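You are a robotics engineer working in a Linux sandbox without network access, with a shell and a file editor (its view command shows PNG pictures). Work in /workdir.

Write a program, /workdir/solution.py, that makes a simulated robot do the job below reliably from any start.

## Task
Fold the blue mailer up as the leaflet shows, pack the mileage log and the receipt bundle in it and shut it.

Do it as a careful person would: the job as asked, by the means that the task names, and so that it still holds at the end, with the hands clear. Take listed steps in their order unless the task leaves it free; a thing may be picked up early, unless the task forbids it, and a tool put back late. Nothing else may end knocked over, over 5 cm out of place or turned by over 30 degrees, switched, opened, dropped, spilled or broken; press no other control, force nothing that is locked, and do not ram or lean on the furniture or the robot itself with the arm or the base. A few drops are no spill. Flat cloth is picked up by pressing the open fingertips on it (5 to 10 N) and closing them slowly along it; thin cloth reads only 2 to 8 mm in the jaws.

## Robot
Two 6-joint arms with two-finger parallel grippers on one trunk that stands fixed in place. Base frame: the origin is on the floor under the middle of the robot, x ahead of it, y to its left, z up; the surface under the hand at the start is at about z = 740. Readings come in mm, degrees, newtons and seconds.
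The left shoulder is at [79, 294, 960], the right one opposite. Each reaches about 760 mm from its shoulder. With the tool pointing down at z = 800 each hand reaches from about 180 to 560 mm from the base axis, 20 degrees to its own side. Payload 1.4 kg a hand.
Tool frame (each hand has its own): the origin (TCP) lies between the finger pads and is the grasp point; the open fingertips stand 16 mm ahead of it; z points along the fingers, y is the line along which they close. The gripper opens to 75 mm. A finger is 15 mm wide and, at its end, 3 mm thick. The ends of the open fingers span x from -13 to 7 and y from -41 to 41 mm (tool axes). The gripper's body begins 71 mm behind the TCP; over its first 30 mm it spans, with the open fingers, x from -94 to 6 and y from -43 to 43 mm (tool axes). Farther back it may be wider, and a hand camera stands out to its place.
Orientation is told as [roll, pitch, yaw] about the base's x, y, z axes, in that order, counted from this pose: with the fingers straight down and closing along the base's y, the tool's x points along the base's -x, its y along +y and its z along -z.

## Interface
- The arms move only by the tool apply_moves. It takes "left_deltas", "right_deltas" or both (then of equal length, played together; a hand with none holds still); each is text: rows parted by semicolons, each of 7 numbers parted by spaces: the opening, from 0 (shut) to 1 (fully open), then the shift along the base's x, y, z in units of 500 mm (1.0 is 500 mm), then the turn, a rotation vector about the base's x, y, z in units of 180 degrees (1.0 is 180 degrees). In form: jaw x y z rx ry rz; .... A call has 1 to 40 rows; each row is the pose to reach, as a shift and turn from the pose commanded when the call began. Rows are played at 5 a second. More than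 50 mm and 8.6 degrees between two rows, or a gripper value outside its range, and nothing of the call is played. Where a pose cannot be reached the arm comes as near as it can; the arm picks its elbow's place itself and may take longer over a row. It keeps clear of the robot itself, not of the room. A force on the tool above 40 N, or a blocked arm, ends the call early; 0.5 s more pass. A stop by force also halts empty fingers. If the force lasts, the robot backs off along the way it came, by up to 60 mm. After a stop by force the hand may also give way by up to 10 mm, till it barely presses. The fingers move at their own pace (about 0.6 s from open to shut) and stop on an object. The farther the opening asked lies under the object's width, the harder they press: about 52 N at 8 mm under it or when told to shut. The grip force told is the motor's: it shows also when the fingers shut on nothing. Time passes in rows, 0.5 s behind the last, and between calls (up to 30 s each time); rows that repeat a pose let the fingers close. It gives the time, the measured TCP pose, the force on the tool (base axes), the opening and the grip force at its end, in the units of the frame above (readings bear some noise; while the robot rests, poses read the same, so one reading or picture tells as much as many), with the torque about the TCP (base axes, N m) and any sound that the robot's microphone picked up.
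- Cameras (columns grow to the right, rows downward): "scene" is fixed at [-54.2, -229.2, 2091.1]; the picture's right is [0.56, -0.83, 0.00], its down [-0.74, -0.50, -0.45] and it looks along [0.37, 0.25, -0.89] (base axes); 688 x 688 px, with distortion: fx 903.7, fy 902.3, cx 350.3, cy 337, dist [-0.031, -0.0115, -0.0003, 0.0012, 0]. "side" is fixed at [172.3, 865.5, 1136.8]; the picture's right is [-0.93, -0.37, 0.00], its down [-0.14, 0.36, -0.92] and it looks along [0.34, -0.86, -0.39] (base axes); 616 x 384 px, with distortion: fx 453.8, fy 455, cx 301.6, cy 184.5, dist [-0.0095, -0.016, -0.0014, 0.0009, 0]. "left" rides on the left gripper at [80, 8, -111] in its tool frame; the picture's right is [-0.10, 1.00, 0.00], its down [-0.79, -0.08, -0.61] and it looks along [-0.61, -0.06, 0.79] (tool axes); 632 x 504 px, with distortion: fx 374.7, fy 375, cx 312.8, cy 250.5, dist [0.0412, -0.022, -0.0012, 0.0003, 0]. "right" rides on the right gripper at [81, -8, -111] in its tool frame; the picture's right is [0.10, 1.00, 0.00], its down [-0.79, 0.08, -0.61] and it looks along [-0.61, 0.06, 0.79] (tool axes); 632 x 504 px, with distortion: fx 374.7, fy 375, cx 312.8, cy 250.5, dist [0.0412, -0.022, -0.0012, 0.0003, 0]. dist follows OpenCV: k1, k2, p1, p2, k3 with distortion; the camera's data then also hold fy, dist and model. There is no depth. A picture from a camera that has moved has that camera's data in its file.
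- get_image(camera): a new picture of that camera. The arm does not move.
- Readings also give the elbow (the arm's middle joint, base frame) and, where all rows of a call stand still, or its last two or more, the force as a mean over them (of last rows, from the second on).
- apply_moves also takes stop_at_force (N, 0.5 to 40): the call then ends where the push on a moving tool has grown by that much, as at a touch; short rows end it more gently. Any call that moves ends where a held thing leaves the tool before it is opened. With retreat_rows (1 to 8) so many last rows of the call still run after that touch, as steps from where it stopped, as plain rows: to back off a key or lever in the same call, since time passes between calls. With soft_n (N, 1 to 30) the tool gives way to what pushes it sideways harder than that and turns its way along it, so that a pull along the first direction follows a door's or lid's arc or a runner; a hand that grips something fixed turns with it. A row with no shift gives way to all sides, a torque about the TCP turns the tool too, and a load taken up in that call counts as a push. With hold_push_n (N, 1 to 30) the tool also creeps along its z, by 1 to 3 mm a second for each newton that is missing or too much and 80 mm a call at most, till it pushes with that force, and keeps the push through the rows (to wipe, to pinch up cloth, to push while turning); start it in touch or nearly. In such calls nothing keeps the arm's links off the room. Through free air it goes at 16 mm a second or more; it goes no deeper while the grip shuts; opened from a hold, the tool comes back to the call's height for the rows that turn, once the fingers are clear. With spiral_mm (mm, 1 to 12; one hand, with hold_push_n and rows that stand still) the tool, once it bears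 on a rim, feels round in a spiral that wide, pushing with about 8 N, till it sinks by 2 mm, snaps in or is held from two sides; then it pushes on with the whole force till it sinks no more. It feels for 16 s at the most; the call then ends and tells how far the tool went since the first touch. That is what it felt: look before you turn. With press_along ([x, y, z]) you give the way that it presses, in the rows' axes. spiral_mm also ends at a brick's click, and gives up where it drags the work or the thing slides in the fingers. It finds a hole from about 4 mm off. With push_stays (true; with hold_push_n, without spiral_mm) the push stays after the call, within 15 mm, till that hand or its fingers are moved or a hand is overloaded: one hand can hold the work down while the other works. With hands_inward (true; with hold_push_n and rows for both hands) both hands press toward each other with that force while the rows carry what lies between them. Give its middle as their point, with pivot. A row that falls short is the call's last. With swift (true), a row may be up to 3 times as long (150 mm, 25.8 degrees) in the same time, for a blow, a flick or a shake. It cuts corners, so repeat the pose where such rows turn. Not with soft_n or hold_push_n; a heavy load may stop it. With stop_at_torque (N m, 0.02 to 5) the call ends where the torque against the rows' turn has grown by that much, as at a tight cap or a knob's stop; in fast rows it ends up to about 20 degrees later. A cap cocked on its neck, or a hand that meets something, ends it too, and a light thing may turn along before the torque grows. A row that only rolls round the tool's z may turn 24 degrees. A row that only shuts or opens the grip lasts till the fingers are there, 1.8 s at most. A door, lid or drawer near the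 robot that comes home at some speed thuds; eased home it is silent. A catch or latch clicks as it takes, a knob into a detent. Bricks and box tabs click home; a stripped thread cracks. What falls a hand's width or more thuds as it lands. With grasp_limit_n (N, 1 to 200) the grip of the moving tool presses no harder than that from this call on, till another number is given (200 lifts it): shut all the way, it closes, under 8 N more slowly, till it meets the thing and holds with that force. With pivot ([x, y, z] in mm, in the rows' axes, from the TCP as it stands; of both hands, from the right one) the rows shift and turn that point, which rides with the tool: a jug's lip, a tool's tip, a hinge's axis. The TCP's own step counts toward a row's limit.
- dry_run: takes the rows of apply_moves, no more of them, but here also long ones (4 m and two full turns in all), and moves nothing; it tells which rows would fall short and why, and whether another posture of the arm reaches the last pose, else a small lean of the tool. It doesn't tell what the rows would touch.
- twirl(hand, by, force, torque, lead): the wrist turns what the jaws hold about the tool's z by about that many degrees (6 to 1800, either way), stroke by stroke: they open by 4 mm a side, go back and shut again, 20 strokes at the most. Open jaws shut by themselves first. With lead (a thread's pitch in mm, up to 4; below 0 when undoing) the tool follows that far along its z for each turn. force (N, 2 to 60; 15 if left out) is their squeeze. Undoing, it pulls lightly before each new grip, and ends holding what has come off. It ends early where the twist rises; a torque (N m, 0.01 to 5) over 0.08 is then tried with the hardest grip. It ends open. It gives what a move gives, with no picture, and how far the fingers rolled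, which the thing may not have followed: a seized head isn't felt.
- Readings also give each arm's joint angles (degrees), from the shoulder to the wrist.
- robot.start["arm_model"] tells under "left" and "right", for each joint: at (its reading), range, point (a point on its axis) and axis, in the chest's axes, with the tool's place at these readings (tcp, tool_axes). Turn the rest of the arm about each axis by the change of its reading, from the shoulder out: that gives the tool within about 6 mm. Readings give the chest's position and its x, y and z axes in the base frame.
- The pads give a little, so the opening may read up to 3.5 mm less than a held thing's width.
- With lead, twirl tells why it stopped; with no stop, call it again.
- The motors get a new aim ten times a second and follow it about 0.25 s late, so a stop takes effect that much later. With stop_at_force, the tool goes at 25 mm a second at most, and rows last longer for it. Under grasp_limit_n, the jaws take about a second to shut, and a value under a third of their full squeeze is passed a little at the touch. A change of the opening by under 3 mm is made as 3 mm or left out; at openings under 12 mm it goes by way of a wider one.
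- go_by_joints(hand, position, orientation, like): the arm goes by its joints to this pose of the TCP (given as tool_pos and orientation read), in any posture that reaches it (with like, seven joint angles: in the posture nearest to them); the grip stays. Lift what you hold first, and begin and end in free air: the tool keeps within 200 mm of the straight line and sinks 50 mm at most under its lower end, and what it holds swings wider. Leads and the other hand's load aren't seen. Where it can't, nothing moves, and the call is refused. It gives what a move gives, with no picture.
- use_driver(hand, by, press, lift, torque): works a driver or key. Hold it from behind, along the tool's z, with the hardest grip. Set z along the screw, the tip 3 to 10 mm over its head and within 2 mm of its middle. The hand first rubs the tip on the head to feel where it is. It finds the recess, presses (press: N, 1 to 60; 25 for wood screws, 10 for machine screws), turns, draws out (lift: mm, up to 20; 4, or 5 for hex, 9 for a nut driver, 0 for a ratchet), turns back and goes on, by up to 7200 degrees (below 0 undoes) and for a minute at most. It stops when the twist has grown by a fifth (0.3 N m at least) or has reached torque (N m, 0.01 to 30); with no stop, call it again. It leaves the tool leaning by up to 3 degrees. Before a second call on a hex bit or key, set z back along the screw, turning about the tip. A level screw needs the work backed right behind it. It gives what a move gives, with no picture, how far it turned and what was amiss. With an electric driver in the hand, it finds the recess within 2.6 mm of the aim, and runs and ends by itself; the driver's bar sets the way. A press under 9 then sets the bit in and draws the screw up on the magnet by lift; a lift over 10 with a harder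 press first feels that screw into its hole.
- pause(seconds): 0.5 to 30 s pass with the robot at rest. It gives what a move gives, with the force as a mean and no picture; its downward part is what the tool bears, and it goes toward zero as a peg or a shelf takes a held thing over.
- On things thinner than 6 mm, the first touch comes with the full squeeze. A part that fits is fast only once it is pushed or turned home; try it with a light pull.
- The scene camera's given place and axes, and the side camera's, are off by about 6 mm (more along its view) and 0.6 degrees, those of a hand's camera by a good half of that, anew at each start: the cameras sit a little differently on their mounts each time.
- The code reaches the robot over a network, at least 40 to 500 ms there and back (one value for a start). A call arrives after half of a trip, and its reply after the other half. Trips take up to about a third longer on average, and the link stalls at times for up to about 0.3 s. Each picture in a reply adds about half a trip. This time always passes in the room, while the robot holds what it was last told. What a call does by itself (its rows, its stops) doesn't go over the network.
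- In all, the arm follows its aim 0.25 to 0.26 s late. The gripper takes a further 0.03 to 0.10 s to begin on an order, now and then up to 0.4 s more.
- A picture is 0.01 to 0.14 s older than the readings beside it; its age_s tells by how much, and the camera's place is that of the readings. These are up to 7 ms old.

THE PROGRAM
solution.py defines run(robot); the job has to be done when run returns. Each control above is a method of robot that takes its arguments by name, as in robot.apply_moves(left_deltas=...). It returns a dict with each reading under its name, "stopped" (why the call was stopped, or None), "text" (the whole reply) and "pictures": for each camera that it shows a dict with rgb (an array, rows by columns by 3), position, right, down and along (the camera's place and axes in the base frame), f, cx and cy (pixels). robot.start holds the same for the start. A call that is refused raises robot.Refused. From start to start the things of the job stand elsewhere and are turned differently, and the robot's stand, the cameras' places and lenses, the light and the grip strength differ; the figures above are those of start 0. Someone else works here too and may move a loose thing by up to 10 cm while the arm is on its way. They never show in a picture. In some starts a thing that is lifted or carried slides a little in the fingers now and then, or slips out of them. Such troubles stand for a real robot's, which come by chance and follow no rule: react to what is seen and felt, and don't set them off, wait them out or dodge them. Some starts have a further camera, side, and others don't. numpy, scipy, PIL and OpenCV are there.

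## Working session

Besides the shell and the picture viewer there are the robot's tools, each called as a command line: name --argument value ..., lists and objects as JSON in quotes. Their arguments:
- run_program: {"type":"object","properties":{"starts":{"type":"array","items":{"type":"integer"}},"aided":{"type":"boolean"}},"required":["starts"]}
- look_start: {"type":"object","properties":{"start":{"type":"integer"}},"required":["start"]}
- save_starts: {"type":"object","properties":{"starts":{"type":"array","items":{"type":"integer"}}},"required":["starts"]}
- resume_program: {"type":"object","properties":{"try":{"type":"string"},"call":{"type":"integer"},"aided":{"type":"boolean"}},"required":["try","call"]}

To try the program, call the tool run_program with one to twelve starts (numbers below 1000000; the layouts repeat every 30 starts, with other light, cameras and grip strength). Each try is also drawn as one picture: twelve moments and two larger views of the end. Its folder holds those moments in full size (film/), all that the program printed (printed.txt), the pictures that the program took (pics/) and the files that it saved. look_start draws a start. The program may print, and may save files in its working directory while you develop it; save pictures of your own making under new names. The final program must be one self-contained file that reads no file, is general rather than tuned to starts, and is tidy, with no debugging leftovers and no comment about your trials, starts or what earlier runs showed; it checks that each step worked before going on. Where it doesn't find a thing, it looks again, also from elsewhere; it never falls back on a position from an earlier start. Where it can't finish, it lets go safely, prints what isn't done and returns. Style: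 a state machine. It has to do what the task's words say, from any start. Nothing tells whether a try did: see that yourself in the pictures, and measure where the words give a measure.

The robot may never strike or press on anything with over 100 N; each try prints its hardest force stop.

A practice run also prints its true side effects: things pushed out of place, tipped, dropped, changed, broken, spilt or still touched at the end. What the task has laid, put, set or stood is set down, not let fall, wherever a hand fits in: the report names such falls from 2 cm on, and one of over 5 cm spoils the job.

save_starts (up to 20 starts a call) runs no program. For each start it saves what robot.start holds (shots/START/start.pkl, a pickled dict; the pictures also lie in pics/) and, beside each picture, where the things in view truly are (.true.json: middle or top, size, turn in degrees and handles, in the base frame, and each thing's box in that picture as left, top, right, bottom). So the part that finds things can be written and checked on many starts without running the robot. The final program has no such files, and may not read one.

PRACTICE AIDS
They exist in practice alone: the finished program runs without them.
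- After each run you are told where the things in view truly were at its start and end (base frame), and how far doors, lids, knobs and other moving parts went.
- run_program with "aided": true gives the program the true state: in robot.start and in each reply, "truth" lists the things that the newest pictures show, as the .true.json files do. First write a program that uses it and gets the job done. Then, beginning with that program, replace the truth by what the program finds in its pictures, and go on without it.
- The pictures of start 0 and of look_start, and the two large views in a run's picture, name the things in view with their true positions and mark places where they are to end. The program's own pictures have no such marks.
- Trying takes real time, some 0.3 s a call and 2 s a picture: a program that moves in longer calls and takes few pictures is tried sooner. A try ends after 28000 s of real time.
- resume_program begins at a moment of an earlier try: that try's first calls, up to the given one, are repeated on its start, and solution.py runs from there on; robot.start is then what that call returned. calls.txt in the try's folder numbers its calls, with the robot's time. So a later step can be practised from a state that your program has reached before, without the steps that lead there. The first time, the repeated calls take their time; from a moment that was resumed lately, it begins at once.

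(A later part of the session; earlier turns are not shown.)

```bash
cd /workdir; cat src/e_steps.py
```

```text
# ---------------------------------------------------------------- the job

SLOT_Y = 76.3
SETTING_TIME = 5  # seconds for which a crease is held, so that it keeps its fold
DEEP = -26.0  # how far onto the base the fingertips reach from the front wall's edge


# How a hand leans at an ear when this is flat and when it is at 160 degrees.
EAR_LEANS = {('left', 'back'): [(50, 135, 206), (56, 141, 206)], ('left', 'front'): [(42, 110, 96), (53, 84, 90)],
             ('right', 'back'): [(55, -104, -39), (44, -121, -68)], ('right', 'front'): [(37, -95, -91), (46, -81, -85)]}
HANDOVER = frame(rot(EZ * 55) @ rot(EY * 5), [345, 115, 950])
ALOFT = frame(rot(EZ * 86) @ rot(EY * -5) @ rot(EX * 62), [395, 25, 1155])


def front_wall_pose(angle):
    """Where the front wall is held while the base is turned up against it by this angle."""
    s = angle / 135
    return frame(rot(EZ * (44 + 22 * s)) @ rot(EY * (30 - 8 * s)) @ rot(EX * (33 + 16 * s)), [425, 40, 975])


def folded(name, angle):
    return unfolded({name: angle})[name]


class Job(Rig):
    def find_mailer(self):
        self.move(step=40, turn=8, **{hand: [self.parked(hand)._replace(width=FULL_WIDTH)] for hand in HANDS})
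        picture = self.picture('scene')
        pose, fit = find_blank(picture, self.belief.camera(picture), (100, 600), (-300, 500), np.arange(-60, 61, 3))
        self.belief.lay_mailer(10, 3, pose)
        self.belief.see_mailer(picture, 8)
        behind = grid((-40, 560), (0, 280))
        self.room = np.c_[self.card()[:, 0].max() + 10 + 0.65 * behind[:, 1], behind + [0, TABLE]]

    def calibrate(self):
        base = self.belief.mailer()
        over = flat(np.clip(base[0, 3], 300, 360), base[1, 3], heading(base[:3, 0]) / 2)
        for hand, s in SIDE.items():
            for place, z, x in (((10, s * 20, 170), (0, -s * 0.15, -1), (-0.3, s, 0)),
                                ((30, s * 70, 110), (0.1, -s * 0.1, -1), (-1, s * 0.3, 0)),
                                ((-10, s * 30, 90), (0, -s * 0.5, -1), (0, s, 0))):
                self.go_any(hand, [Way(over @ aim(np.add(place, [0, s * 60 * k, 0]), np.add(z, [0.4 * k, -s * k, 0]), x=x))
                                   for k in (0, 0.2, 0.4, 0.6, 0.8)])
                picture = self.picture(hand)
                self.belief.see_fingertips(picture)
                self.belief.see_mailer(picture, 45)
            self.park(hand)

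    def tip_on_mailer(self, hand, point=TIP):
        return put(inv(self.belief.mailer()) @ self.tool(hand), point)

    def take_by_slot(self):
        """Puts the left fingertips into a tab's slot and spreads them."""
        leans = [lean(tilt, 0, 180) for tilt in (10, 13, 16, 19, 22)]
        R = next((R for R in leans if hand_gap(self.at([0, SLOT_Y, -5], R).pose, 0, TRUNK) > 25), leans[-1])
        self.go('left', self.at([0, SLOT_Y, 28], R, 0))
        self.belief.lay_mailer(2, 1)
        self.look('left')

        def tap(y):
            way = self.at([-1, y, CARD + 1.3], R, 0)
            self.move(step=6, hold=1, left=[raised(way, 7), way, pressing(way, -5 * EZ)])
            return self.tip_on_mailer('left')

        level = tap(68)[2]
        for y in (0, 2, -2, 4, -4, 1, -1, 3):
            if tap(77.3 + y)[2] < level - 1.6:
                break
        else:
            raise Trouble('the fingertips do not find the slot')
        self.move(hold=3, left=[self.goal['left']._replace(width=12)])
        self.carry_with('left')

    def lift_blank(self):
        """Draws the blank out from under the trunk with its far end raised, clear of the leaflet."""
        start, near = self.belief.mailer(), self.card()[:, 0].min()
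        out = max(0, 188 - near)
        tilt = 9 + out / 9

        def tipped(angle, ahead, height):
            return frame(p=[ahead, 0, height]) @ about([near, 0, TABLE], -angle * EY) @ start

        self.carry(tipped(0, 0, 6), tipped(tilt / 2, out / 4, 16), tipped(tilt, out, 20), step=8)
        self.carry(tipped(tilt, out, 60), tipped(5, 205 - near, 150), HANDOVER, step=15, turn=4)

    def pinch_base(self):
        self.belief.loosen(Belief.PLACE, [2, 2, 2, 2, 2, 1])
        self.look('left')
        R = aim([0, 0, 0], EX, x=-EY)[:3, :3]
        self.go('right', self.at([-125, 0, 1.5], R, 50))
        self.move(right=[self.at([-50, 0, 1.5], R, 24), self.at([DEEP, 0, 1.5], R, 24)], step=8, hold=1)
        self.move(right=[self.goal['right']._replace(width=0)], hold=4)
        self.carry_with('right')

    def leave_slot(self):
        """The fingertips are wedged in the slot: rocking pries them out."""
        way = self.goal['left']
        for angle in (16, 24, 32, 40):
            self.move(step=6, hold=1, left=[raised(way._replace(pose=way.pose @ about(TIP, EX * angle)), angle / 2.4)])
            if self.width('left') > 5:
                return self.move(left=[drawn_back(self.goal['left'], 30)])
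        raise Trouble('the fingertips stay in the slot')

    def pinch_strip(self, hand):
        s = SIDE[hand]
        R = aim([0, 0, 0], -s * EY, x=-EX)[:3, :3]
        self.go(hand, self.at([-15, s * 230, CARD / 2], R, 50))
        self.move(step=10, hold=1, **{hand: [self.at([-15, s * 185, CARD / 2], R, 50),
                                             self.at([-15, s * 135, CARD / 2], R, 26)]})
        self.grip(hand, 0)

    def grip(self, hand, width):
        self.move(hold=3, **{hand: [self.goal[hand]._replace(width=width)]})

    def pinch_front_wall(self):
        self.carry_with('left')
        self.grip('right', 16)
        R = aim([0, 0, 0], [cos(30), sin(30), 0], x=-EY)[:3, :3]
        self.move(step=8, hold=1, right=[self.at([-WALL_X - 16, -48, CARD / 2], R)])
        self.grip('right', 0)
        self.carry_with('right', 'front wall')

    def turn_front_wall(self, angles, strip):
        self.move(step=12, turn=5, right=[Way(front_wall_pose(a) @ inv(self.held)) for a in angles],
                  left=[Way(front_wall_pose(a) @ inv(folded('front wall', a)) @ strip) for a in angles])
        self.belief.expect('front wall', angles[-1], 4)

    def held_at(self, place, front=90):
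        """The way of the hand that carries the mailer, with the base at a place."""
        return Way(place @ unfolded({'front wall': front})[self.belief.root] @ inv(self.held))

    def press_down(self):
        """The hand that has put the mailer on the table keeps it there."""
        self.move(hold=1, **{self.holder: [pressing(self.goal[self.holder], -8 * EZ)]})
        self.belief.expect('front wall', 90, 2)
        self.belief.lay_mailer(4, 2)
        self.holder = None

    def ear_way(self, hand, wall, angle, gap=0):
        s = SIDE[hand]
        first, last = np.array(EAR_LEANS[hand, wall])
        R = lean(*first + (last - first) * angle / 160)
        spot = [(WALL_X + 24) * (-1 if wall == 'front' else 1), s * (EAR_Y + 31)]
        return self.against(f'{hand} {wall} ear', angle, spot, R, gap)

    def fold_ear(self, hand, wall, most):
        name = f'{hand} {wall} ear'
        self.go(hand, drawn_back(self.ear_way(hand, wall, self.belief.angle(name), 10), 35))
        self.look(hand)
        start = self.belief.angle(name)
        self.move(step=8, **{hand: [self.ear_way(hand, wall, start, 10)]
                             + [self.ear_way(hand, wall, a) for a in np.linspace(start, most, 11)]})
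        self.wait(SETTING_TIME)
        self.move(step=8, **{hand: [self.ear_way(hand, wall, 120), raised(self.ear_way(hand, wall, 85), 5),
                                    raised(self.ear_way(hand, wall, 85), 50)]})
        self.belief.expect(name, 92, 5)

    def strip_way(self, hand, place, outer=0, y=133, width=0):
        s = SIDE[hand]
        grip = aim([-16, s * y, CARD / 2], [sin(20), -s * cos(20), 0], x=-EX)
        return Way(place @ folded(hand + ' outer wall', outer) @ grip, width)

    def raise_strip(self, hand, up, place):
        """The other hand lifts the mailer to offer the strip, which is pinched and stood up as it is put back."""
        other = OTHER[hand]
        self.move(hold=1, **{other: [self.goal[other]._replace(loads=())]})
        self.carry_with(other, 'front wall' if hand == 'left' else 'base')
        start = self.belief.mailer()
        self.move(hold=1, **{other: [self.held_at(frame(p=15 * EZ) @ start, 80), self.held_at(frame(p=70 * EZ) @ start, 58),
                                     self.held_at(up, 45)]})
        if hand == 'left':
            self.belief.expect('front wall', 47, 8)
        self.belief.loosen(Belief.PLACE, [4, 4, 4, 2, 2, 2])
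        self.look('scene')
        self.go(hand, self.strip_way(hand, self.belief.mailer(), y=225, width=50))
        self.look(hand)
        here = self.belief.mailer()
        self.move(step=10, hold=1, **{hand: [self.strip_way(hand, here, y=190, width=50), self.strip_way(hand, here, width=24)]})
        self.grip(hand, 0)
        stages = [(between(here, place, 0.3), 55, 25), (frame(p=30 * EZ) @ place, 70, 55), (place, 78, 75), (place, 90, 88)]
        self.move(step=10, **{other: [self.held_at(pose, front) for pose, front, _ in stages],
                              hand: [self.strip_way(hand, pose, outer) for pose, _, outer in stages]})
        self.press_down()
        self.grip(hand, 30)
        self.move(step=15, **{hand: [drawn_back(self.goal[hand], 80)]})
        self.belief.expect(hand + ' outer wall', 40, 6)

    def right_back_wall(self):
        """Pushes the lid's left wing forward, so that the back wall stays nearly upright."""
        def way(angle, gap=0):
            return self.against('left lid wing', 0, [155, 98], lean(45, 95, 185), gap, {'back wall': angle})

        start = self.belief.angle('back wall')
        self.go('left', drawn_back(way(start, 12), 45))
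        self.move(step=10, hold=1, left=[way(start, 12)] + [way(a) for a in np.linspace(start, 100, 4)])
        self.move(step=15, left=[drawn_back(self.goal['left'], 60)])
        self.belief.expect('back wall', 89, 3)

    def behind_lid(self, angle, gap=0):
        """The right hand's open fingers astride the lid's edge, the rear one pushing the back wall to an angle."""
        R = aim([0, 0, 0], [-cos(61), sin(61), sin(3)], y=EZ)[:3, :3]
        lid = self.belief.mailer() @ unfolded({'back wall': angle})['lid']
        return Way(lid @ frame(R, [124, -71, -gap] - R @ pad(-1, 40)), 40)

    def roll_way(self, hand, outer, curl, width=None):
        """One fingertip curls the inner wall over while the other keeps the outer wall up."""
        s, top = SIDE[hand], min(92, max(curl / 2, curl - 12))
        poses = unfolded({hand + ' outer wall': outer, hand + ' wall top': top, hand + ' inner wall': curl - top})
        inner, wall = poses[hand + ' inner wall'], poses[hand + ' outer wall']
        upper = put(inner, [-16, s * (INNER_Y + 34), 0])
        lower = put(wall, [-16, s * (OUTER_Y + np.interp(curl, [110, 180], [42, 22])), 0])
        across = lower - upper
        slope = min(45, max(0, math.degrees(math.atan2(-across[2], s * across[1]))))
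        width = norm(across) if width is None else width
        way = self.at(upper, lean(slope, s * 90, 180) @ rot(EY * -27), width, pad(-s, width))
        push = np.interp(curl, [0, 25, 90, 150], [1.2, 3.5, 3.5, 2]) * (inner[:3, 2] * [0, curl < 90, 1])
        return pressing(way, self.belief.mailer()[:3, :3] @ push)

    def astride(self, hand, height, width):
        """The fingers astride a side wall."""
        return self.at([-16, SIDE[hand] * EAR_Y, height], lean(27, 180, 180), width)

    def roll_strip(self, hand):
        s, turned = SIDE[hand], self.belief.mailer()[:3, :3]
        start = self.roll_way(hand, self.belief.angle(hand + ' outer wall'), 0, 30)
        self.go(hand, shifted(start, turned @ [0, s * 35, 25]))
        self.move(step=8, turn=4, hold=1, **{hand: [shifted(start, turned @ [0, s * 20, -10]), start,
                                                    self.roll_way(hand, 65, 10, 30), self.roll_way(hand, 88, 25, 45)]
                                             + [self.roll_way(hand, 90, curl) for curl in (50, 75, 90, 105, 115)]})
        self.wait(SETTING_TIME)

    def close_strip(self, hand):
        self.move(step=8, turn=4, **{hand: [self.roll_way(hand, 90, curl) for curl in (135, 150)] + [self.astride(hand, 25, 27)]})
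        self.move(hold=2, **{hand: [self.goal[hand]._replace(width=6)]})

    def seat_tab(self, hand):
        """As the pinch is eased, the fingers slide down and take the inner wall's tab into its slot."""
        way = thrusting(Way(self.tool(hand), 3), 17)
        self.move(step=5, hold=1, **{hand: [way]})
        self.move(hold=4, **{hand: [way._replace(width=8.5)]})

    def press_wall_top(self, hand):
        s = SIDE[hand]
        self.move(hold=1, **{hand: [self.astride(hand, 25, 16)]})
        top = self.at([-24, s * 78, 58], lean(17, 180, 180 + s * 28), 0)
        self.move(**{hand: [self.astride(hand, 45, 26), self.astride(hand, 74, 26), raised(top, 16)]}, hold=2)
        self.move(step=6, hold=2, **{hand: [top, thrusting(top, 16)]})
        self.move(**{hand: [top, raised(top, 16)]})
        for name in (' outer wall', ' wall top', ' inner wall', ' front ear', ' back ear'):
            self.belief.expect(hand + name, 90, 1)

    def hold_side(self, hand):
        self.move(hold=1, **{hand: [self.astride(hand, 76, 34)]})
        self.move(hold=1, **{hand: [self.astride(hand, 25, 34)]})
        self.grip(hand, 3)
        self.carry_with(hand, 'base')

    def round_back_crease(self, place, angle, gap=0):
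        """One fingertip folds the back wall while the other comes to lie under the base, till the jaws squeeze both."""
        along, inward = fold_axes('back wall', angle)
        slope = np.interp(angle, [0, 110], [47, 12])
        upper = [WALL_X, 20, CARD / 2] + 44 * along - (CARD / 2 + gap) * inward
        width = (upper[2] + np.interp(angle, [0, 90, 125, 138], [25, 14, 10, 0])) / cos(slope)
        push = place[:3, :3] @ inward * np.interp(angle, [0, 15, 130, 145], [0, 6, 6, 3]) * (gap == 0)
        pose = place @ aim(upper, [-cos(slope), 0, sin(slope)], x=-EY, at=pad(1, width))
        return (Way(pose, width, [(push, pad(1, width))]),
                self.goal['right']._replace(loads=[(-push, put(self.held, upper))]))

    def turn_back_wall(self, place, angles, gap=0):
        """Returns the place to aim at next, which makes up for how far the arms gave way."""
        left, right = zip(*[self.round_back_crease(place, angle, gap) for angle in angles])
        self.move(left=left, right=right, step=12, turn=6, hold=1)
        lag = put(self.belief.mailer() @ inv(place) @ left[-1].pose, TIP) - put(self.tool('left'), TIP)
        return frame(p=0.7 * lag) @ place

    def wait(self, seconds):
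        self.reading = self.robot.pause(seconds=seconds)

    def fold_back_wall(self):
        self.park('left')
        self.carry(ALOFT, step=15, turn=4)
        self.belief.loosen(Belief.PLACE, [3, 3, 3, 2, 2, 2])
        self.look('scene')
        self.go('left', drawn_back(self.round_back_crease(self.belief.mailer(), 0, 14)[0], 45))
        self.look('left')
        place = start = self.belief.mailer()
        self.turn_back_wall(place, (0,), 14)
        for angles in ((0, 15, 30), (45, 60), (75, 90), (105, 115), (130,), (138,), (148,)):
            place = self.turn_back_wall(place, angles)
        for _ in range(2):
            lever = WALL_X - self.tip_on_mailer('left', pad(1, self.width('left')))[0]
            self.grip('left', 2 + lever * 0.5)
        self.wait(SETTING_TIME)
        self.turn_back_wall(place, (140, 125), 1)
        self.turn_back_wall(start, (110, 95, 85), 8)
        self.belief.expect('back wall', 90, 5)
        for hand in HANDS:
            self.belief.expect(hand + ' back ear', -28, 8)
        self.move(left=[drawn_back(self.goal['left'], 70)])

    def fold_front_wall(self):
        self.park('left')
        self.carry(front_wall_pose(0), step=15, turn=4)
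        self.belief.loosen(Belief.PLACE, [3, 3, 3, 2, 2, 2])
        self.look('scene')
        self.pinch_strip('left')
        self.pinch_front_wall()
        strip = inv(self.belief.mailer()) @ self.goal['left'].pose
        self.turn_front_wall((10, 30, 50, 70, 90, 105, 118), strip)
        self.wait(SETTING_TIME)
        self.turn_front_wall((100, 80, 62), strip)
        self.belief.expect('back wall', 78, 6)
        self.grip('left', 30)
        self.move(step=15, left=[drawn_back(self.goal['left'], 90)])
        self.park('left')

    def set_down(self):
        place = flat(360, 165, 0)
        self.move(step=15, turn=4, right=[self.held_at(frame(p=height * EZ) @ place, front)
                                          for height, front in ((130, 62), (55, 62), (10, 78), (0, 90))])
        self.press_down()
        self.look('scene')
```

```bash
cd /workdir; cat src/c_vision.py; cat dev/dv.py dev/fake.py dev/allfake.sh dev/mk.py lg solution.py
```

```text
# ---------------------------------------------------------------- pictures

class Picture:
    def __init__(self, name, data):
        self.name, self.rgb = name, np.asarray(data['rgb'])
        self.pose = frame(squared_up(np.array([data['right'], data['down'], data['along']], float).T), data['position'])
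        self.focal = np.array([data['f'], data.get('fy', data['f'])], float)
        self.centre = np.array([data['cx'], data['cy']], float)
        self.dist = np.array(data.get('dist', [0] * 5), float)
        r, g, b = np.moveaxis(self.rgb.astype(np.float32), 2, 0)
        light = 2 * b + g + r
        self.blue = cv2.GaussianBlur((2 * b - g - r - 0.04 * light) / (cv2.GaussianBlur(light, (0, 0), 3) + 40),
                                     (0, 0), 0.7)
        self.hidden = np.zeros(self.blue.shape, np.uint8)
        self.joints = self.mount = self.width = None

    def project(self, points):
        """Pixels of points given in the camera's own axes."""
        z = np.maximum(points[..., 2], 1e-3)
        x, y = points[..., 0] / z, points[..., 1] / z
        k1, k2, p1, p2, k3 = self.dist
        r2 = np.minimum(x * x + y * y, 2.0)
        g = 1 + r2 * (k1 + r2 * (k2 + r2 * k3))
        return self.centre + self.focal * np.stack([x * g + 2 * p1 * x * y + p2 * (r2 + 2 * x * x),
                                                    y * g + 2 * p2 * x * y + p1 * (r2 + 2 * y * y)], -1)

    def shows(self, pixels, margin=4):
        h, w = self.blue.shape
        inside = np.all((pixels > margin) & (pixels < [w - 1 - margin, h - 1 - margin]), -1)
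        index = np.clip(pixels, 0, [w - 1, h - 1]).astype(int)
        return inside & (self.hidden[index[..., 1], index[..., 0]] == 0)

    def hide(self, hulls, grow=15):
        """Marks what lies behind convex bodies, given in the camera's axes."""
        mask = np.zeros_like(self.hidden)
        for hull in hulls:
            if hull[:, 2].min() > 5:
                cv2.fillConvexPoly(mask, cv2.convexHull(np.clip(self.project(hull), -3e3, 3e3).astype(np.int32)), 1)
        self.hidden |= cv2.dilate(mask, np.ones((grow, grow), np.uint8))


def sample(image, pixels):
    pixels = pixels.astype(np.float32)
    return cv2.remap(image, pixels[..., 0], pixels[..., 1], cv2.INTER_LINEAR, borderMode=cv2.BORDER_REPLICATE)


def edge_response(image, pixels, normals, radius):
    """How much the image falls off across each edge at offsets from -radius to radius, and its value beyond."""
    offsets = np.arange(-radius - 2, radius + 3.0)
    line = pixels[:, None] + normals[:, None] * offsets[:, None]
    along = (normals[:, ::-1] * [-2, 2])[:, None]
    profile = (sample(image, line - along) + sample(image, line) + sample(image, line + along)) / 3
    beyond = (profile[:, 3:-1] + profile[:, 4:]) / 2
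    return (profile[:, :-4] + profile[:, 1:-3]) / 2 - beyond, np.minimum(profile[:, 3:-1], profile[:, 4:])


def find_edges(image, pixels, normals, radii):
    """Offset of the best step from blue to not blue along each normal, and whether there is one."""
    radius = int(radii.max()) + 1
    step, beyond = edge_response(image, pixels, normals, radius)
    far = np.arange(-radius, radius + 1) / radii[:, None]
    score = np.where((np.abs(far) <= 1) & (beyond < 0.16), np.minimum(step, 0.3) * (1 - 0.5 * far ** 2), 0)
    score[:, 1:-1] *= (step[:, 1:-1] >= step[:, :-2]) & (step[:, 1:-1] >= step[:, 2:])
    best, rows = score[:, 1:-1].argmax(1) + 1, np.arange(len(pixels))
    a, b, c = step[rows, best - 1], step[rows, best], step[rows, best + 1]
    return best - radius + np.clip(0.5 * (a - c) / np.minimum(a - 2 * b + c, -1e-6), -1, 1), score[rows, best] > 0.05


def hand_hulls(width):
    """The fingers, their carriage, the motor and the camera as convex bodies in the tool's frame."""
    finger = [(6, 0, 16), (6, 2, 16), (-5, 0, 16), (-5, 2, 16), (6, 0, -58), (6, 24, -58), (-70, 0, -45), (-70, 18, -45),
              (-94, 0, -60), (-94, 24, -60)]

    def block(xs, ys, zs):
        return np.array([(x, y, z) for x in xs for y in ys for z in zs], float)

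    half = max(43, width / 2 + 24)
    return [(np.array(finger, float) + [0, width / 2, 0]) * [1, s, 1] for s in (1, -1)] + [
        block((6, -94), (-half, half), (-58, -82)), block((-12, -76), (-32, 32), (-82, -200)),
        block((-12, 96), (-18, 18), (-98, -130))]


def find_fingertips(picture, camera):
    """Pairs of a fingertip (tool's frame) and its pixel, found by the finger's outline."""
    light = cv2.GaussianBlur(np.log(picture.rgb[..., 1:].astype(np.float32).sum(2) + 40), (0, 0), 0.8)
    found, back = [], inv(camera)
    shifts = np.stack(np.meshgrid(np.arange(-18, 18.1, 0.5), np.arange(-18, 18.1, 0.5)), -1).reshape(-1, 2)
    for s in (1, -1):
        corners = np.array([(5.5, 6.8, -7), (5.5, 1.7, 16), (5.5, 0, 16), (-4.5, 0, 16), (-19, 0, 1)])
        corners = (corners + [0, picture.width / 2, 0]) * [1, s, 1]
        outline = picture.project(put(back, corners))
        score = 0
        for a, b, n in zip(outline, outline[1:], (8, 3, 4, 4)):
            normal = unit((b - a)[::-1] * [-s, s])
            at = shifts[:, None] + a + (b - a) * ((np.arange(n) + 0.5) / n)[:, None]
            score = score + np.clip(sample(light, at + 1.2 * normal) - sample(light, at - 1.2 * normal), -0.1, 0.6).sum(1)
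        if score.max() > 3.5:
            found.append((corners[2], outline[2] + shifts[score.argmax()]))
    return found


def find_blank(picture, camera, xs, ys, yaws):
    """Best place (x, y, yaw) of the flat blank's outline on the blue in a picture, and how well it fits."""
    step, pad = 4.0, 64
    grid = np.stack(np.meshgrid(np.arange(xs[0] - pad * step, xs[1] + pad * step + 1, step),
                                np.arange(ys[0] - pad * step, ys[1] + pad * step + 1, step), indexing='ij'), -1)
    seen = put(inv(camera), np.dstack([grid, np.full(grid.shape[:2], TABLE + CARD)]))
    pixels = picture.project(seen)
    r, g, b = np.moveaxis(sample(cv2.GaussianBlur(picture.rgb, (0, 0), 1), pixels).astype(np.float32), 2, 0)
    known = picture.shows(pixels) & (seen[..., 2] > 20)
    blue = known & (sample(picture.blue, pixels) > 0.14) & (b > 50)
    green = known & ~blue & (g > r + 0.08 * g) & (g > 0.93 * b) & (g > 30)
    local = np.stack(np.meshgrid(*[np.arange(-pad, pad + 1) * step] * 2, indexing='ij'), -1)
    best = (-np.inf, None)
    for yaw in yaws:
        inside = (panel_at(local @ rot(EZ * yaw)[:2, :2]) != 255).astype(np.uint8)
        rim = cv2.dilate(inside, np.ones((9, 9), np.uint8)) - inside
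        score = cv2.matchTemplate(blue.astype(np.float32) - green, inside.astype(np.float32) - rim, cv2.TM_CCORR)
        i, j = np.unravel_index(score.argmax(), score.shape)
        if score[i, j] / inside.sum() > best[0]:
            best = (score[i, j] / inside.sum(), flat(xs[0] + i * step, ys[0] + j * step, yaw))
    return best[1], best[0]


# ---------------------------------------------------------------- what the robot believes

Edges = namedtuple('Edges', 'panel world pixels normals gradient')


class Belief:
    """A Kalman filter over the arms' and cameras' errors, the mailer's place and its fold angles."""

    OFFSETS = {'left': slice(0, 6), 'right': slice(15, 21)}
    FOOT = {'left': slice(6, 9), 'right': slice(21, 24)}
    MOUNT = {'left': slice(9, 15), 'right': slice(24, 30), 'scene': slice(30, 36)}
    PLACE, FOLDS = slice(36, 42), slice(42, 42 + len(CREASES))

    def __init__(self, arms):
        self.arms = arms
        per_arm = [2.2] * 6 + [3] * 3 + [3, 3, 8] + [0.3] * 3
        spread = np.array(per_arm * 2 + [6, 6, 18, 0.5, 0.5, 0.5] + [1] * 6 + [0.1] * len(CREASES))
        self.x, self.cov = np.zeros(len(spread)), np.diag(spread ** 2.0)
        self.anchor, self.root, self.last_joints = np.eye(4), 'base', {}

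    def root_pose(self):
        change = self.x[self.PLACE]
        return frame(rot(change[3:]) @ self.anchor[:3, :3], self.anchor[:3, 3] + change[:3])

    def mailer(self):
        return self.root_pose() @ inv(unfolded(self.angles())[self.root])

    def put_root(self, pose, spread=None):
        self.anchor, self.x[self.PLACE] = pose, 0
        if spread is not None:
            self.cov[self.PLACE], self.cov[:, self.PLACE] = 0, 0
            self.loosen(self.PLACE, spread)

    def hang_from(self, name):
        """From now on the other panels' places follow from this one's."""
        self.put_root(self.mailer() @ unfolded(self.angles())[name])
        self.root = name

    def lay_mailer(self, shift, turn, pose=None):
        """The mailer lies on the table, about where it was believed to be."""
        pose, self.root = self.mailer() if pose is None else pose, 'base'
        self.put_root(flat(*pose[:2, 3], heading(pose[:3, 0])), [shift, shift, 0.05, 0.05, 0.05, turn])

    def angles(self):
        return dict(zip(CREASES, self.x[self.FOLDS]))

    def angle(self, name):
        return self.x[self.FOLDS][CREASES.index(name)]

    def spread(self, name):
        return math.sqrt(np.diag(self.cov)[self.FOLDS][CREASES.index(name)])

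    def expect(self, name, angle, spread):
        i = self.FOLDS.start + CREASES.index(name)
        self.x[i], self.cov[i], self.cov[:, i] = angle, 0, 0
        self.cov[i, i] = spread ** 2

    def loosen(self, part, spread):
        self.cov[part, part] += np.diag(np.square(spread))

    def tool(self, hand, joints):
        return frame(p=self.x[self.FOOT[hand]]) @ self.arms[hand].forward(joints + self.x[self.OFFSETS[hand]])

    def joints_for(self, hand, pose, near):
        offsets = self.x[self.OFFSETS[hand]]
        q, error = self.arms[hand].solve(frame(p=-self.x[self.FOOT[hand]]) @ pose, near + offsets)
        return q - offsets, error

    def mount_error(self, name):
        error = self.x[self.MOUNT[name]]
        return frame(rot(error[3:]), error[:3])

    def camera(self, picture):
        if picture.name in HANDS:
            return self.tool(picture.name, picture.joints) @ picture.mount @ self.mount_error(picture.name)
        return picture.pose @ self.mount_error(picture.name)

    def update(self, J, residual, noise):
        gain = self.cov @ J.T @ inv(J @ self.cov @ J.T + np.eye(len(J)) * noise ** 2)
        self.x = self.x + gain @ residual
        self.cov = self.cov - gain @ J @ self.cov

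    def see_fingertips(self, picture):
        part = self.MOUNT[picture.name]
        for tip, pixel in find_fingertips(picture, picture.mount @ self.mount_error(picture.name)):
            def shown(error):
                return picture.project(put(inv(picture.mount @ frame(rot(error[3:]), error[:3])), tip))
            J, error = np.zeros((2, len(self.x))), self.x[part]
            J[:, part] = np.array([(shown(error + 0.01 * e) - shown(error)) / 0.01 for e in np.eye(6)]).T
            miss = pixel - shown(error)
            if miss @ inv(J @ self.cov @ J.T + np.eye(2)) @ miss < 16:
                self.update(J, miss, 1.0)

    def edges(self, picture, camera, mailer, angles):
        """The cut edges that should show as the end of a blue face."""
        poses = {name: mailer @ pose for name, pose in unfolded(angles).items()}
        stack, eye = np.array([poses[name] for name in NAMES])[EDGE_PANEL], camera[:3, 3]
        middle = np.einsum('nij,nj->ni', stack[:, :3, :3], EDGE_PLACE) + stack[:, :3, 3]
        out = np.einsum('nij,nj->ni', stack[:, :3, :3], EDGE_OUT)
        sight = unit(eye - middle)
        facing = np.sum(stack[:, :3, 2] * sight, 1)
        face = stack[:, :3, 2] * np.sign(facing)[:, None]
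        world, back = middle + face * CARD / 2, inv(camera)
        local = put(back, world)
        pixels = picture.project(local)
        motion = np.stack([picture.project(local + 0.1 * back[:3, k]) - pixels for k in range(3)], -1) / 0.1
        along = np.einsum('nij,nj->ni', motion, np.cross(face, out))
        normals = unit(along[:, ::-1] * [-1, 1] + 1e-9)
        gradient = np.einsum('ni,nij->nj', normals, motion)
        sign = np.sign(np.sum(gradient * out, 1))[:, None]
        normals, gradient = normals * sign, gradient * sign
        cut_shows = -CARD * np.sum(gradient * face, 1) > 2
        clear = first_hit(poses, eye, middle - 1.5 * out)[1] == EDGE_PANEL
        share, _ = first_hit(poses, eye, world + 4 * unit(gradient))
        ok = clear & (np.isinf(share) | cut_shows & (share > 1.02)) & (np.abs(facing) > 0.15)
        ok &= (local[:, 2] > 30) & picture.shows(pixels)
        return Edges(EDGE_PANEL[ok], world[ok], pixels[ok], normals[ok], gradient[ok]), poses

    def edge_jacobian(self, picture, camera, edges, poses):
        """How far each edge moves along its normal, in pixels, with each part of the state."""
        J = np.zeros((len(edges.panel), len(self.x)))

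        def turning(points, axes):
            return np.radians(np.einsum('nk,njk->nj', edges.gradient, np.cross(axes, edges.world[:, None] - points)))

        J[:, self.MOUNT[picture.name]] = -np.c_[edges.gradient @ camera[:3, :3], turning(camera[:3, 3], camera[:3, :3].T)]
        if picture.name in HANDS:
            _, points, axes = self.arms[picture.name].chain(picture.joints + self.x[self.OFFSETS[picture.name]])
            J[:, self.OFFSETS[picture.name]] = -turning(points, axes)
            J[:, self.FOOT[picture.name]] = -edges.gradient
        J[:, self.PLACE] = np.c_[edges.gradient, turning(poses[self.root][:3, 3], np.eye(3))]
        hinges = np.array([put(poses[name], PANELS[name].hinge) for name in CREASES])
        axes = np.array([poses[name][:3, :3] @ np.cross(PANELS[name].out, EZ) for name in CREASES])
        J[:, self.FOLDS] = turning(hinges, axes) * (CARRIED[edges.panel] - CARRIED[NAMES.index(self.root)])
        return J

    def see_mailer(self, picture, reach=30, prior=None):
        """Fits the mailer's edges to a picture. Returns per panel how many edge points were due and were met."""
        if picture.name in HANDS:
            moved = np.abs(picture.joints - self.last_joints.get(picture.name, picture.joints))
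            self.loosen(self.OFFSETS[picture.name], 0.04 + 0.15 * np.tanh(moved / 15))
            self.last_joints[picture.name] = picture.joints
        prior, weight, cov = (self.x if prior is None else prior), inv(self.cov), self.cov
        for limit in reach * np.array([1, 0.8, 0.6, 0.45, 0.3, 0.2, 0.15, 0.1, 0.1]):
            camera = self.camera(picture)
            edges, poses = self.edges(picture, camera, self.mailer(), self.angles())
            if len(edges.panel) < 10:
                self.x = prior
                return np.zeros(len(NAMES)), np.zeros(len(NAMES))
            J = self.edge_jacobian(picture, camera, edges, poses)
            radii = np.clip(2.5 * np.sqrt(np.sum(J @ self.cov * J, 1)), 4, max(limit, 4))
            offsets, found = find_edges(picture.blue, edges.pixels, edges.normals, radii)
            found &= picture.shows(edges.pixels + offsets[:, None] * edges.normals)
            step, scale = np.zeros(len(prior)), np.maximum(1, radii / 5)
            for _ in range(4):
                w = found / (1 + ((offsets - J @ step) / scale) ** 2) / (1.5 * scale) ** 2
                cov = inv(weight + J.T @ (J * w[:, None]))
                step = cov @ (J.T @ (w * offsets) + weight @ (prior - self.x))
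            self.x = self.x + step
        self.cov = (cov + cov.T) / 2
        self.put_root(self.root_pose())
        met = found & (np.abs(offsets - J @ step) < 2)
        return np.bincount(edges.panel, minlength=len(NAMES)), np.bincount(edges.panel[met], minlength=len(NAMES))

from core import *
import pickle,os,time,glob
np.set_printoptions(precision=1,suppress=True,linewidth=200)
FAKE=False
def short(n): return ''.join(w[0] for w in n.split())
class Spy:
    """logs truth and odd texts"""
    def __init__(s,robot): s.calls=0; s.robot=robot; s.Refused=robot.Refused; s.start=robot.start; s.truth={}; s.fresh=[]; s.take(robot.start,True)
    def take(s,r,quiet=False):
        if r.get('truth'):
            s.fresh=[t['name'].replace('blue mailer ','') for t in r['truth']]; s.truth.update(zip(s.fresh,r['truth']))
        if 'left_tool_pos' in r:
            s.r=r; extra=[l[:150] for l in r['text'].split('\n') if l and not l.startswith(('t:','left_','right_','chest','left joints','right joints'))]
            if extra and not quiet: print('   >>',r['t'],extra)
        elif 'heard' in str(r.get('text')): print('   >> (pic)',[l for l in r['text'].split('\n') if 'heard' in l])
        return r
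    def __getattr__(s,n):
        f=getattr(s.robot,n)
        def call(**k):
            s.calls+=1; return s.take(f(**k))
        return call
    def angles(s):
        m=s.truth.get('blue mailer')
        if not m: return ''
        return f"box {m['centre']} {m['yaw']+90:.0f} tilt {m['tilt']} "+' '.join(f"{short(n)}={s.truth[n]['now']:.0f}" for n in CREASES if n in s.fresh and abs(s.truth[n]['now'])>.9)
class Dev(Job):
    def __init__(s,robot):
        s.n=0; s.spy=Spy(robot); super().__init__(s.spy)
    def dump(s,data,cam,tag,**more):
        s.n+=1
        pickle.dump(dict(data,cam=cam,tag=tag,read={k:v for k,v in s.reading.items() if k not in('pictures','truth','text')},truth=dict(s.spy.truth),fresh=s.spy.fresh,x=s.belief.x.copy(),cov=s.belief.cov.copy(),anchor=s.belief.anchor.copy(),root=s.belief.root,**more),open(f'snap_{s.n:03d}_{cam}.pkl','wb'))
    def picture(s,camera,tag=''):
        pic=super().picture(camera)
        s.dump(dict(rgb=pic.rgb,position=pic.pose[:3,3],right=pic.pose[:3,0],down=pic.pose[:3,1],along=pic.pose[:3,2],f=pic.focal[0],fy=pic.focal[1],cx=pic.centre[0],cy=pic.centre[1],dist=pic.dist),camera,tag,hidden=np.packbits(pic.hidden),joints=pic.joints,mount=pic.mount,width=pic.width,own=True); return pic
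    def look(s,camera,*a,**k):
        d,m=super().look(camera,*a,**k); B=s.belief.mailer()
        print(f"  look {s.n} {camera} {m.sum():.0f}/{d.sum():.0f} at {put(B,[0,0,1.5])} {heading(B[:3,0]):.0f} tilt {np.degrees(np.arccos(min(1,B[2,2]))):.0f}",' '.join(f'{short(n)}={a:.0f}' for n,a in s.belief.angles().items() if abs(a)>2),'| TRUE',s.spy.angles()); return d,m
    def snap(s,tag,*cams):
        for c in cams or('side',): s.dump(s.spy.get_image(camera=c)['pictures'][c],c,tag)
        print(f"[{tag}] t={s.reading['t']:.0f}",s.spy.angles())
    def peek(s,cam='side'): s.spy.get_image(camera=cam)
    def say(s,tag,*hands,at=TIP):
        o=''; B=s.belief.mailer()
        for h in hands: o+=f" | {h[0].upper()} tip {put(inv(B)@s.tool(h),at)} F {B[:3,:3].T@np.array(s.reading.get(h+'_mean force',s.reading[h+'_ft_force']))} w {s.width(h)}"
        print(f' {tag}',s.spy.angles(),o)
    def trust(s):
        for n in CREASES:
            if n in s.spy.truth: s.belief.expect(n,s.spy.truth[n]['now'],1)
    def save(s,tag):
        d={k:v for k,v in s.__dict__.items() if k not in('robot','spy') and not callable(v)}; d['reading']={k:v for k,v in s.reading.items() if k!='pictures'}
        pickle.dump((d,s.spy.calls,s.spy.truth),open(f'state_{tag}.pkl','wb')); print('CP',tag,'call',s.spy.calls,'t',s.reading['t'])
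    @classmethod
    def load(cls,robot,run,tag):
        s=cls.__new__(cls); s.robot=s.spy=Spy(robot)
        d,s.spy.calls,s.spy.truth=pickle.load(open(glob.glob(f'/workdir/runs/{run}*/state_{tag}.pkl')[0],'rb')); s.__dict__.update(d); s.belief.__dict__.setdefault('root','base'); return s
"""kinematic dry run of exp.run: python3 fake.py [start]"""
import dv,os,sys,core,numpy as np,pickle,time
from core import *
import clear
N=int(sys.argv[1]) if len(sys.argv)>1 else 27
class Fake:
    class Refused(Exception): pass
    def pause(s,**k): return s.start
    start=pickle.load(open(f'/workdir/shots/{N}/start.pkl','rb'))
import json
TR={t['name']:t for f in __import__('glob').glob(f'/workdir/shots/{N}/pics/*.true.json') for t in json.load(open(f))['things']}
import inspect
def STEP(): return [f.function for f in inspect.stack(0) if f.filename.endswith('core.py')][-1]
def play(s,rows,grip):
    for h,part in rows.items():
        prev=s.told[h]
        for pose,w,q in part:
            d=apart(prev,pose); prev=pose
            if d[0]>49 or d[1]>8.5: print('BIG ROW',d)
            if clear.margin(h,q)<2: print('LIMIT',STEP(),h)
            if hand_gap(pose,w,TRUNK)<20: print('TRUNK',STEP(),h)
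            X=put(pose,hand_points(round(w)))
            if h==s.holder:
                C=put(pose@s.held@inv(unfolded(s.belief.angles())[s.belief.root]),card_points(s.belief.angles())); X=np.vstack([X,C])
                if clear.beamgap(C)<14: print('CARD-BEAM',STEP(),round(clear.beamgap(C)))
            X=X[X[:,1]>-40]
            if len(X) and len(s.room):
                d=(s.room[:,0].min()+.65*(X[:,2]-TABLE)-X[:,0]).min()*.84
                if d<5: print('LEAFLET',STEP(),h,round(d/5)*5)
        if os.environ.get('VERB') and STEP() in os.environ['VERB'].split(','):
            for pose,w,q in part[::2]+part[-1:]: print('    ',STEP(),h[0],q.round().astype(int),clear.show('',inv(s.belief.mailer())@s.belief.tool(h,q),w,s.belief.angles(),8))
        s.told[h],s.told_width[h],s.told_joints[h]=part[-1]
    if s.holder: s.belief.put_root(s.tool(s.holder)@s.held)
    s.reading['t']+=len(part)*.2+.8
def rep(s,tag,*a,**k):
    B=inv(s.belief.mailer()); o=f'{tag} t={s.reading["t"]:.0f}'
    for h in HANDS:
        w=s.goal[h]
        if norm((B@w.pose)[:3,3])<260: o+=f"  {h[0].upper()} {put(B@w.pose,TIP)} q{s.told_joints[h].round().astype(int)}"+clear.show('',B@w.pose,w.width,s.belief.angles(),5)
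    print(o,'gap %.0f'%clear.handgap(s.told['left'],s.told_width['left'],s.told['right'],s.told_width['right']))
D=dv.Dev; D.play=play; D.snap=D.say=rep; D.peek=D.save=D.trust=lambda *a,**k:None; D.picture=lambda *a,**k:None
D.look=lambda *a,**k:(np.ones(len(NAMES))*20,np.ones(len(NAMES))*20)
D.tool=lambda s,h:s.goal[h].pose if hasattr(s,'goal') else s.read_pose(h); D.joints=lambda s,h:s.told_joints[h] if hasattr(s,'told_joints') else Rig.joints(s,h)
D.width=lambda s,h:max(2.,s.told_width[h]) if hasattr(s,'told_width') else 75
D.tip_on_mailer=lambda s,h,point=TIP:put(inv(s.belief.mailer())@s.tool(h),point)-[0,0,3*(abs(put(inv(s.belief.mailer())@s.tool(h),TIP)[1])>74)]
Belief.see_mailer=lambda *a,**k:(np.ones(len(NAMES)),np.ones(len(NAMES))); Belief.see_fingertips=lambda *a:None; Belief.camera=lambda *a:None
m=TR['blue mailer']; core.find_blank=lambda *a:(flat(*m['centre'][:2],m['yaw']+90),1)
dv.FAKE=True
import exp; exp.FAKE=True; t=time.time(); exp.run(Fake()); print('cpu',round(time.time()-t,1))
#!/bin/bash
one(){ echo "$1: $(python3 fake.py $1 2>&1 | grep -v '^  \|^Traceback\|^cpu' | uniq | tail -${T:-4} | cut -c1-130 | tr '\n' '|')"; }
export -f one; echo ${@:-$(seq 0 29)} | tr ' ' '\n' | xargs -P2 -I{} bash -c 'one {}' | sort -n
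import glob
src=''.join(open(f).read() for f in sorted(glob.glob('/workdir/src/[a-z]_*.py')))
open('/workdir/dev/core.py','w').write(src)
#!/bin/bash
n=$(ls -d /workdir/runs/* | tail -1 | sed 's/.*runs\///; s/_.*//'); n=${1:-$n}
for d in /workdir/runs/${n}_*; do echo $d; grep -v '^CP' $d/log.txt | cut -c1-${W:-210}; done
import sys; sys.path.insert(0,'/workdir/dev')
import exp
def run(robot):
    import io, contextlib, traceback
    with open('log.txt','w') as f, contextlib.redirect_stdout(f):
        try: exp.run(robot)
        except Exception: print(traceback.format_exc()[-700:])
```

```bash
cd /workdir; cat dev/clear.py dev/design.py dev/sheet.py dev/o4.py; ls runs | tail -15
```

```text
from core import *
from scipy.spatial import ConvexHull
import pickle,functools
np.set_printoptions(precision=1,suppress=True,linewidth=200)
def short(n): return ''.join(w[0] for w in n.split())
def card_samples(step=5):
    g=np.stack(np.meshgrid(np.arange(-102,242,step),np.arange(-200,201,step)),-1).reshape(-1,2).astype(float)
    k=panel_at(g); P=np.c_[g[k!=255],np.full((k!=255).sum(),1.5)]
    return np.r_[k[k!=255],EDGE_PANEL],np.vstack([P,EDGE_PLACE])
CK,CP=card_samples()
def card(angles):
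    po=unfolded(angles); S=np.array([po[n] for n in NAMES])[CK]
    return np.einsum('nij,nj->ni',S[:,:3,:3],CP)+S[:,:3,3]
@functools.cache
def planes(w): return [np.unique(ConvexHull(h).equations.round(4),axis=0) for h in hand_hulls(w)]
def gaps(pose,w,angles):
    P=put(inv(pose),card(angles)); D=np.array([(P@e[:,:3].T+e[:,3]).max(1) for e in planes(round(w))])-1.5
    out={n:(D[:,CK==k].min(),'ffbmc'[D[:,CK==k].min(1).argmin()]) for k,n in enumerate(NAMES)}

    return out
def show(tag,pose,w,angles,lim=12):
    g=gaps(pose,w,angles); return f"{tag}: "+' '.join(f"{short(n)}={d:.0f}{c}" for n,(d,c) in g.items() if d<lim)
S=pickle.load(open('/workdir/shots/27/start.pkl','rb')); chest=np.array(S['chest position']).round()
ARMS={h:Arm(S['arm_model'][h],chest) for h in HANDS}
def ik(h,pose,q=None):
    a=ARMS[h]
    if q is None: q=a.solve(aim([300,SIDE[h]*200,900],-EZ,x=-EX),a.at)[0]
    q,e=a.solve(pose,q); return q,e
def box(x,y,yaw): return frame(rot(EZ*yaw),[x,y,TABLE])
def draw(items,angles,size=330):
    """items: list of (pose,w)"""
    tiles=[]
    for R in (np.array([[0,-1,0],[-1,0,0]]),np.array([[1,0,0],[0,0,-1]]),np.array([[0,-1,0],[0,0,-1]])):
        im=np.full((size,size,3),255,np.uint8); k=size/460; o=np.array([size/2,size*.6 if R[1,0] else size*.85])
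        f=lambda P:(P@R.T*k+o).astype(np.int32)
        po=unfolded(angles)
        for n in NAMES: cv2.polylines(im,[f(put(po[n],np.c_[PANELS[n].outline,0*PANELS[n].outline[:,0]+1.5]))],True,(200,80,0),1,cv2.LINE_AA)
        for (pose,w),c in zip(items,((0,0,200),(0,130,0),(0,0,0))):
            for h in hand_hulls(w): cv2.polylines(im,[cv2.convexHull(f(put(pose,h)))],True,c,1,cv2.LINE_AA)
        tiles.append(im)
    return np.hstack(tiles)
def lean(tilt,az,cam):
    """tool leaning by tilt toward azimuth az (0 = +X, 90 = +Y), camera toward azimuth cam"""
    return rot(tilt*np.array([-sin(az),cos(az),0]))@aim([0,0,0],-EZ,x=[cos(cam),sin(cam),0])[:3,:3]
def at(p,R,a=TIP): return frame(R,np.array(p,float)-R@a)

def hull_points(w,step=12):
    out=[]
    for h in hand_hulls(w):
        c=ConvexHull(h)
        for t in c.simplices:
            for i,j in((0,1),(1,2),(2,0)):
                a,b=h[t[i]],h[t[j]]; n=max(1,int(norm(b-a)/step)); out+=[a+(b-a)*k/n for k in range(n+1)]
    return np.unique(np.round(out),axis=0)
hull_points=functools.cache(hull_points)
def handgap(A,wa,B,wb):
    g=1e9
    for (P,w),(Q,v) in(((A,wa),(B,wb)),((B,wb),(A,wa))):
        X=put(inv(Q)@P,hull_points(round(w))); g=min(g,min((X@e[:,:3].T+e[:,3]).max(1).min() for e in planes(round(v))))
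    return g
def beamgap(P):
    d=np.c_[P[:,0]-160,np.abs(P[:,2]-820)-30]; return np.where((d>0).all(1),norm(d,axis=1),d.max(1)).min()
def margin(h,q): l=ARMS[h].limits; return np.minimum(q-l[:,0],l[:,1]-q).min()
def ikbest(h,pose):
    a=ARMS[h]; best=None
    for cam in(180,100,260):
        q0=a.solve(aim([300,SIDE[h]*200,900],-EZ,x=[cos(cam),sin(cam),0]),a.at)[0]; q,e=a.solve(pose,q0)
        if best is None or e<best[1]-.01: best=(q,e)
        if e<.1: break
    return best
def report(tag,B,angles,lim=15,**hands):
    """hands: name=(pose in the box frame, width)"""
    o=f'{tag}'
    for h,(P,w) in hands.items():
        q,e=ikbest(h,B@P); bg=beamgap(put(B@P,hull_points(round(w))))
        o+=f" |{h[0].upper()} q{q.round().astype(int)}"+(f' ERR{e:.0f}' if e>.5 else '')+(f' beam{bg:.0f}' if bg<30 else '')+show('',P,w,angles,lim).replace('T=','t=')
    if len(hands)==2: o+=f" |gap {handgap(*hands['left'],*hands['right']):.0f}"
    C=put(B,card(angles)); print(o+f" |card x{C[:,0].min():.0f}..{C[:,0].max():.0f} z{C[:,2].min():.0f}")
from clear import *
from scipy.optimize import minimize
FP=finger_points(0)
def against(name,angle,spot,R,angles):
    A={**angles,name:angle}; panel=unfolded(A)[name]
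    pose=frame(R,put(panel,[*spot,0])-R@TIP); P=put(inv(panel)@pose,FP); P=P[(panel_at(P)==NAMES.index(name))&(P[:,2]<30)]
    first=P[P[:,2].argmax()]
    return frame(p=-panel[:3,2]*first[2])@pose,(first-PANELS[name].hinge)@PANELS[name].out,A
def terms(hand,pose,w,A,B,other=None,skip=(),q0=None,floor=0):
    t={}
    P=put(inv(pose),card(A)); D=np.array([(P@e[:,:3].T+e[:,3]).max(1) for e in planes(round(w))])-1.5
    for k,n in enumerate(NAMES):
        d=D[:,CK==k]; t[short(n)+str(k)]=(d[2:] if n in skip else d).min()
    W=put(B@pose,hand_points(round(w))); t['table']=W[:,2].min()-TABLE-floor; t['trunk']=beamgap(W)-32; V=W[W[:,1]>-40]; t['leaf']=((480+.65*(V[:,2]-TABLE)-V[:,0]).min(initial=99))*.84
    t['tray']=np.maximum(W[:,1]+35,W[:,2]-TABLE-30).min()
    q,e=ik(hand,B@pose,q0); t['lim']=margin(hand,q)*2-6-e*5
    if other is not None: t['hand']=handgap(pose,w,*other)-24
    return t,q
def score(T,cap=14): return sum(max(0,cap-v)**2 for t in T for v in t.values())
def showT(t,lim=14): return ' '.join(f'{k}={v:.0f}' for k,v in t.items() if v<lim)
def search(f,x0,sig,n=400,seed=0):
    r=np.random.default_rng(seed); x=np.array(x0,float); b=f(x)
    for i in range(n):
        y=x+r.normal(size=len(x))*sig*(r.random(len(x))<.5)*(1-i/n*.8); v=f(y)
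        if v<b: x,b=y,v
    return x,b
import sys,glob,pickle,cv2,numpy as np,os
def sheet(run,cams=None,sel=None,cols=3,w=632,out='/workdir/pics/v.png',crop=True):
    sys.path.insert(0,'/workdir/dev'); from lib import camT,proj,ap,inv
    ims=[]
    for f in sorted(glob.glob(run+'/snap_*.pkl')):
        n=int(os.path.basename(f).split('_')[1]); 
        if sel and not(sel[0]<=n<=sel[1]): continue
        p=pickle.load(open(f,'rb'))
        if cams and p['cam'] not in cams: continue
        im=np.ascontiguousarray(p['rgb'][...,::-1]); h=int(w*.8)
        if p['cam'] in('left','right'): im=cv2.resize(im[::-1,::-1],(w,h),interpolation=cv2.INTER_AREA)
        else:
            c=np.array(p['truth']['blue mailer']['centre'])+[0,0,40] if 'blue mailer' in p['truth'] else np.array([320,130,780.])
            Pc=ap(inv(camT(p)),c); u=proj(p,Pc); half=230*p['f']/Pc[2]; k=w/2/half
            im=cv2.warpAffine(im,np.array([[k,0,w/2-k*u[0]],[0,k,h/2-k*u[1]]]),(w,h),flags=cv2.INTER_CUBIC)
        im=np.ascontiguousarray(im)
        im=(255*(im/255.)**.8).astype(np.uint8)
        cv2.putText(im,f"{n} {p['cam']} {p['tag']}",(4,18),0,.55,(0,0,0),3);cv2.putText(im,f"{n} {p['cam']} {p['tag']}",(4,18),0,.55,(0,255,255),1)
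        ims.append(im)
    while len(ims)%cols: ims.append(ims[0]*0)
    cv2.imwrite(out,np.vstack([np.hstack(ims[i:i+cols]) for i in range(0,len(ims),cols)]))
if __name__=='__main__':
    import argparse; a=argparse.ArgumentParser(); a.add_argument('-r',default=None); a.add_argument('-c',default=''); a.add_argument('-s',type=int,nargs=2); a.add_argument('-n',type=int,default=3); a.add_argument('-w',type=int,default=500)
    a=a.parse_args(); run=sorted(glob.glob('/workdir/runs/'+(a.r or '')+'*'))[-1]; print(run)
    sheet(run,a.c.split(',') if a.c else None,a.s,a.n,a.w)
from design import *
import sys
Rg=aim([-26,0,1.5],EX,x=-EY)
def jaws(a,b0,cam,Y=20):
    along,inward=fold_axes('back wall',a); r=np.interp(a,[90,130],[45,36]); beta=np.interp(a,[0,110],[b0,12])
    up=np.array([WALL_X,Y,1.5])+r*along-1.5*inward; low=-np.interp(a,[0,90,120],[25,4,0]); w=(up[2]-low)/cos(beta)
    R=aim([0,0,0],[-cos(beta),0,sin(beta)],x=cam*EY)[:3,:3]; f=np.sign(R[2,1])
    return frame(R,up-R@pad(f,w)),w
def boxp(x,a):
    s=min(1,a/155); p=x[:6]+s*(x[6:12]-x[:6])
    return frame(rot(EZ*p[0])@rot(EY*p[2])@rot(EX*p[1]),p[3:6])
def ev(x,cam,pr=False):
    T=[]; ql=qr=None
    for a,back in((0,50),(0,0),(45,0),(90,0),(125,0),(155,0)):
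        B=boxp(x,a); P,w=jaws(a,x[12],cam); P=frame(p=-back*P[:3,2])@P; A={'back wall':a}
        if ql is None: ql=ikbest('left',B@P)[0]; qr=ikbest('right',B@Rg)[0]
        t,ql=terms('left',P,w,A,B,None,skip=('base','back wall','lid'),q0=ql)
        t['lim']=(t['lim']+6)/2-4
        qr,e=ik('right',B@Rg,qr); t['limR']=margin('right',qr)-4-5*e
        C=put(B,card(A)); t['cbeam']=beamgap(C)-20; V=C[C[:,1]>-40]; t['cleaf']=((480+.65*(V[:,2]-TABLE)-V[:,0]).min(initial=99))*.84-10
        t['roll']=(75-abs(x[1]))*.6
        T.append(t)
        if pr: print('  ',a,round(w),showT(t),ql.round(),qr.round())
    return score(T)+.002*((x[:6]-x[6:12])**2).sum()
if __name__!="__main__": raise SystemExit
cam=float(sys.argv[1])
x,b=search(lambda x:ev(x,cam),[82,60,0,380,65,1065,82,50,0,380,65,1065,45],np.array([6,8,6,15,15,15]*2+[3]),500); print(x.round(),round(b)); ev(x,cam,True)
056_start27
057_start10
057_start25
057_start27
057_start7
058_start27
059_start27
060_start27
061_start27
062_start27
063_start27
064_start27
065_start27
066_start27
067_start27
```

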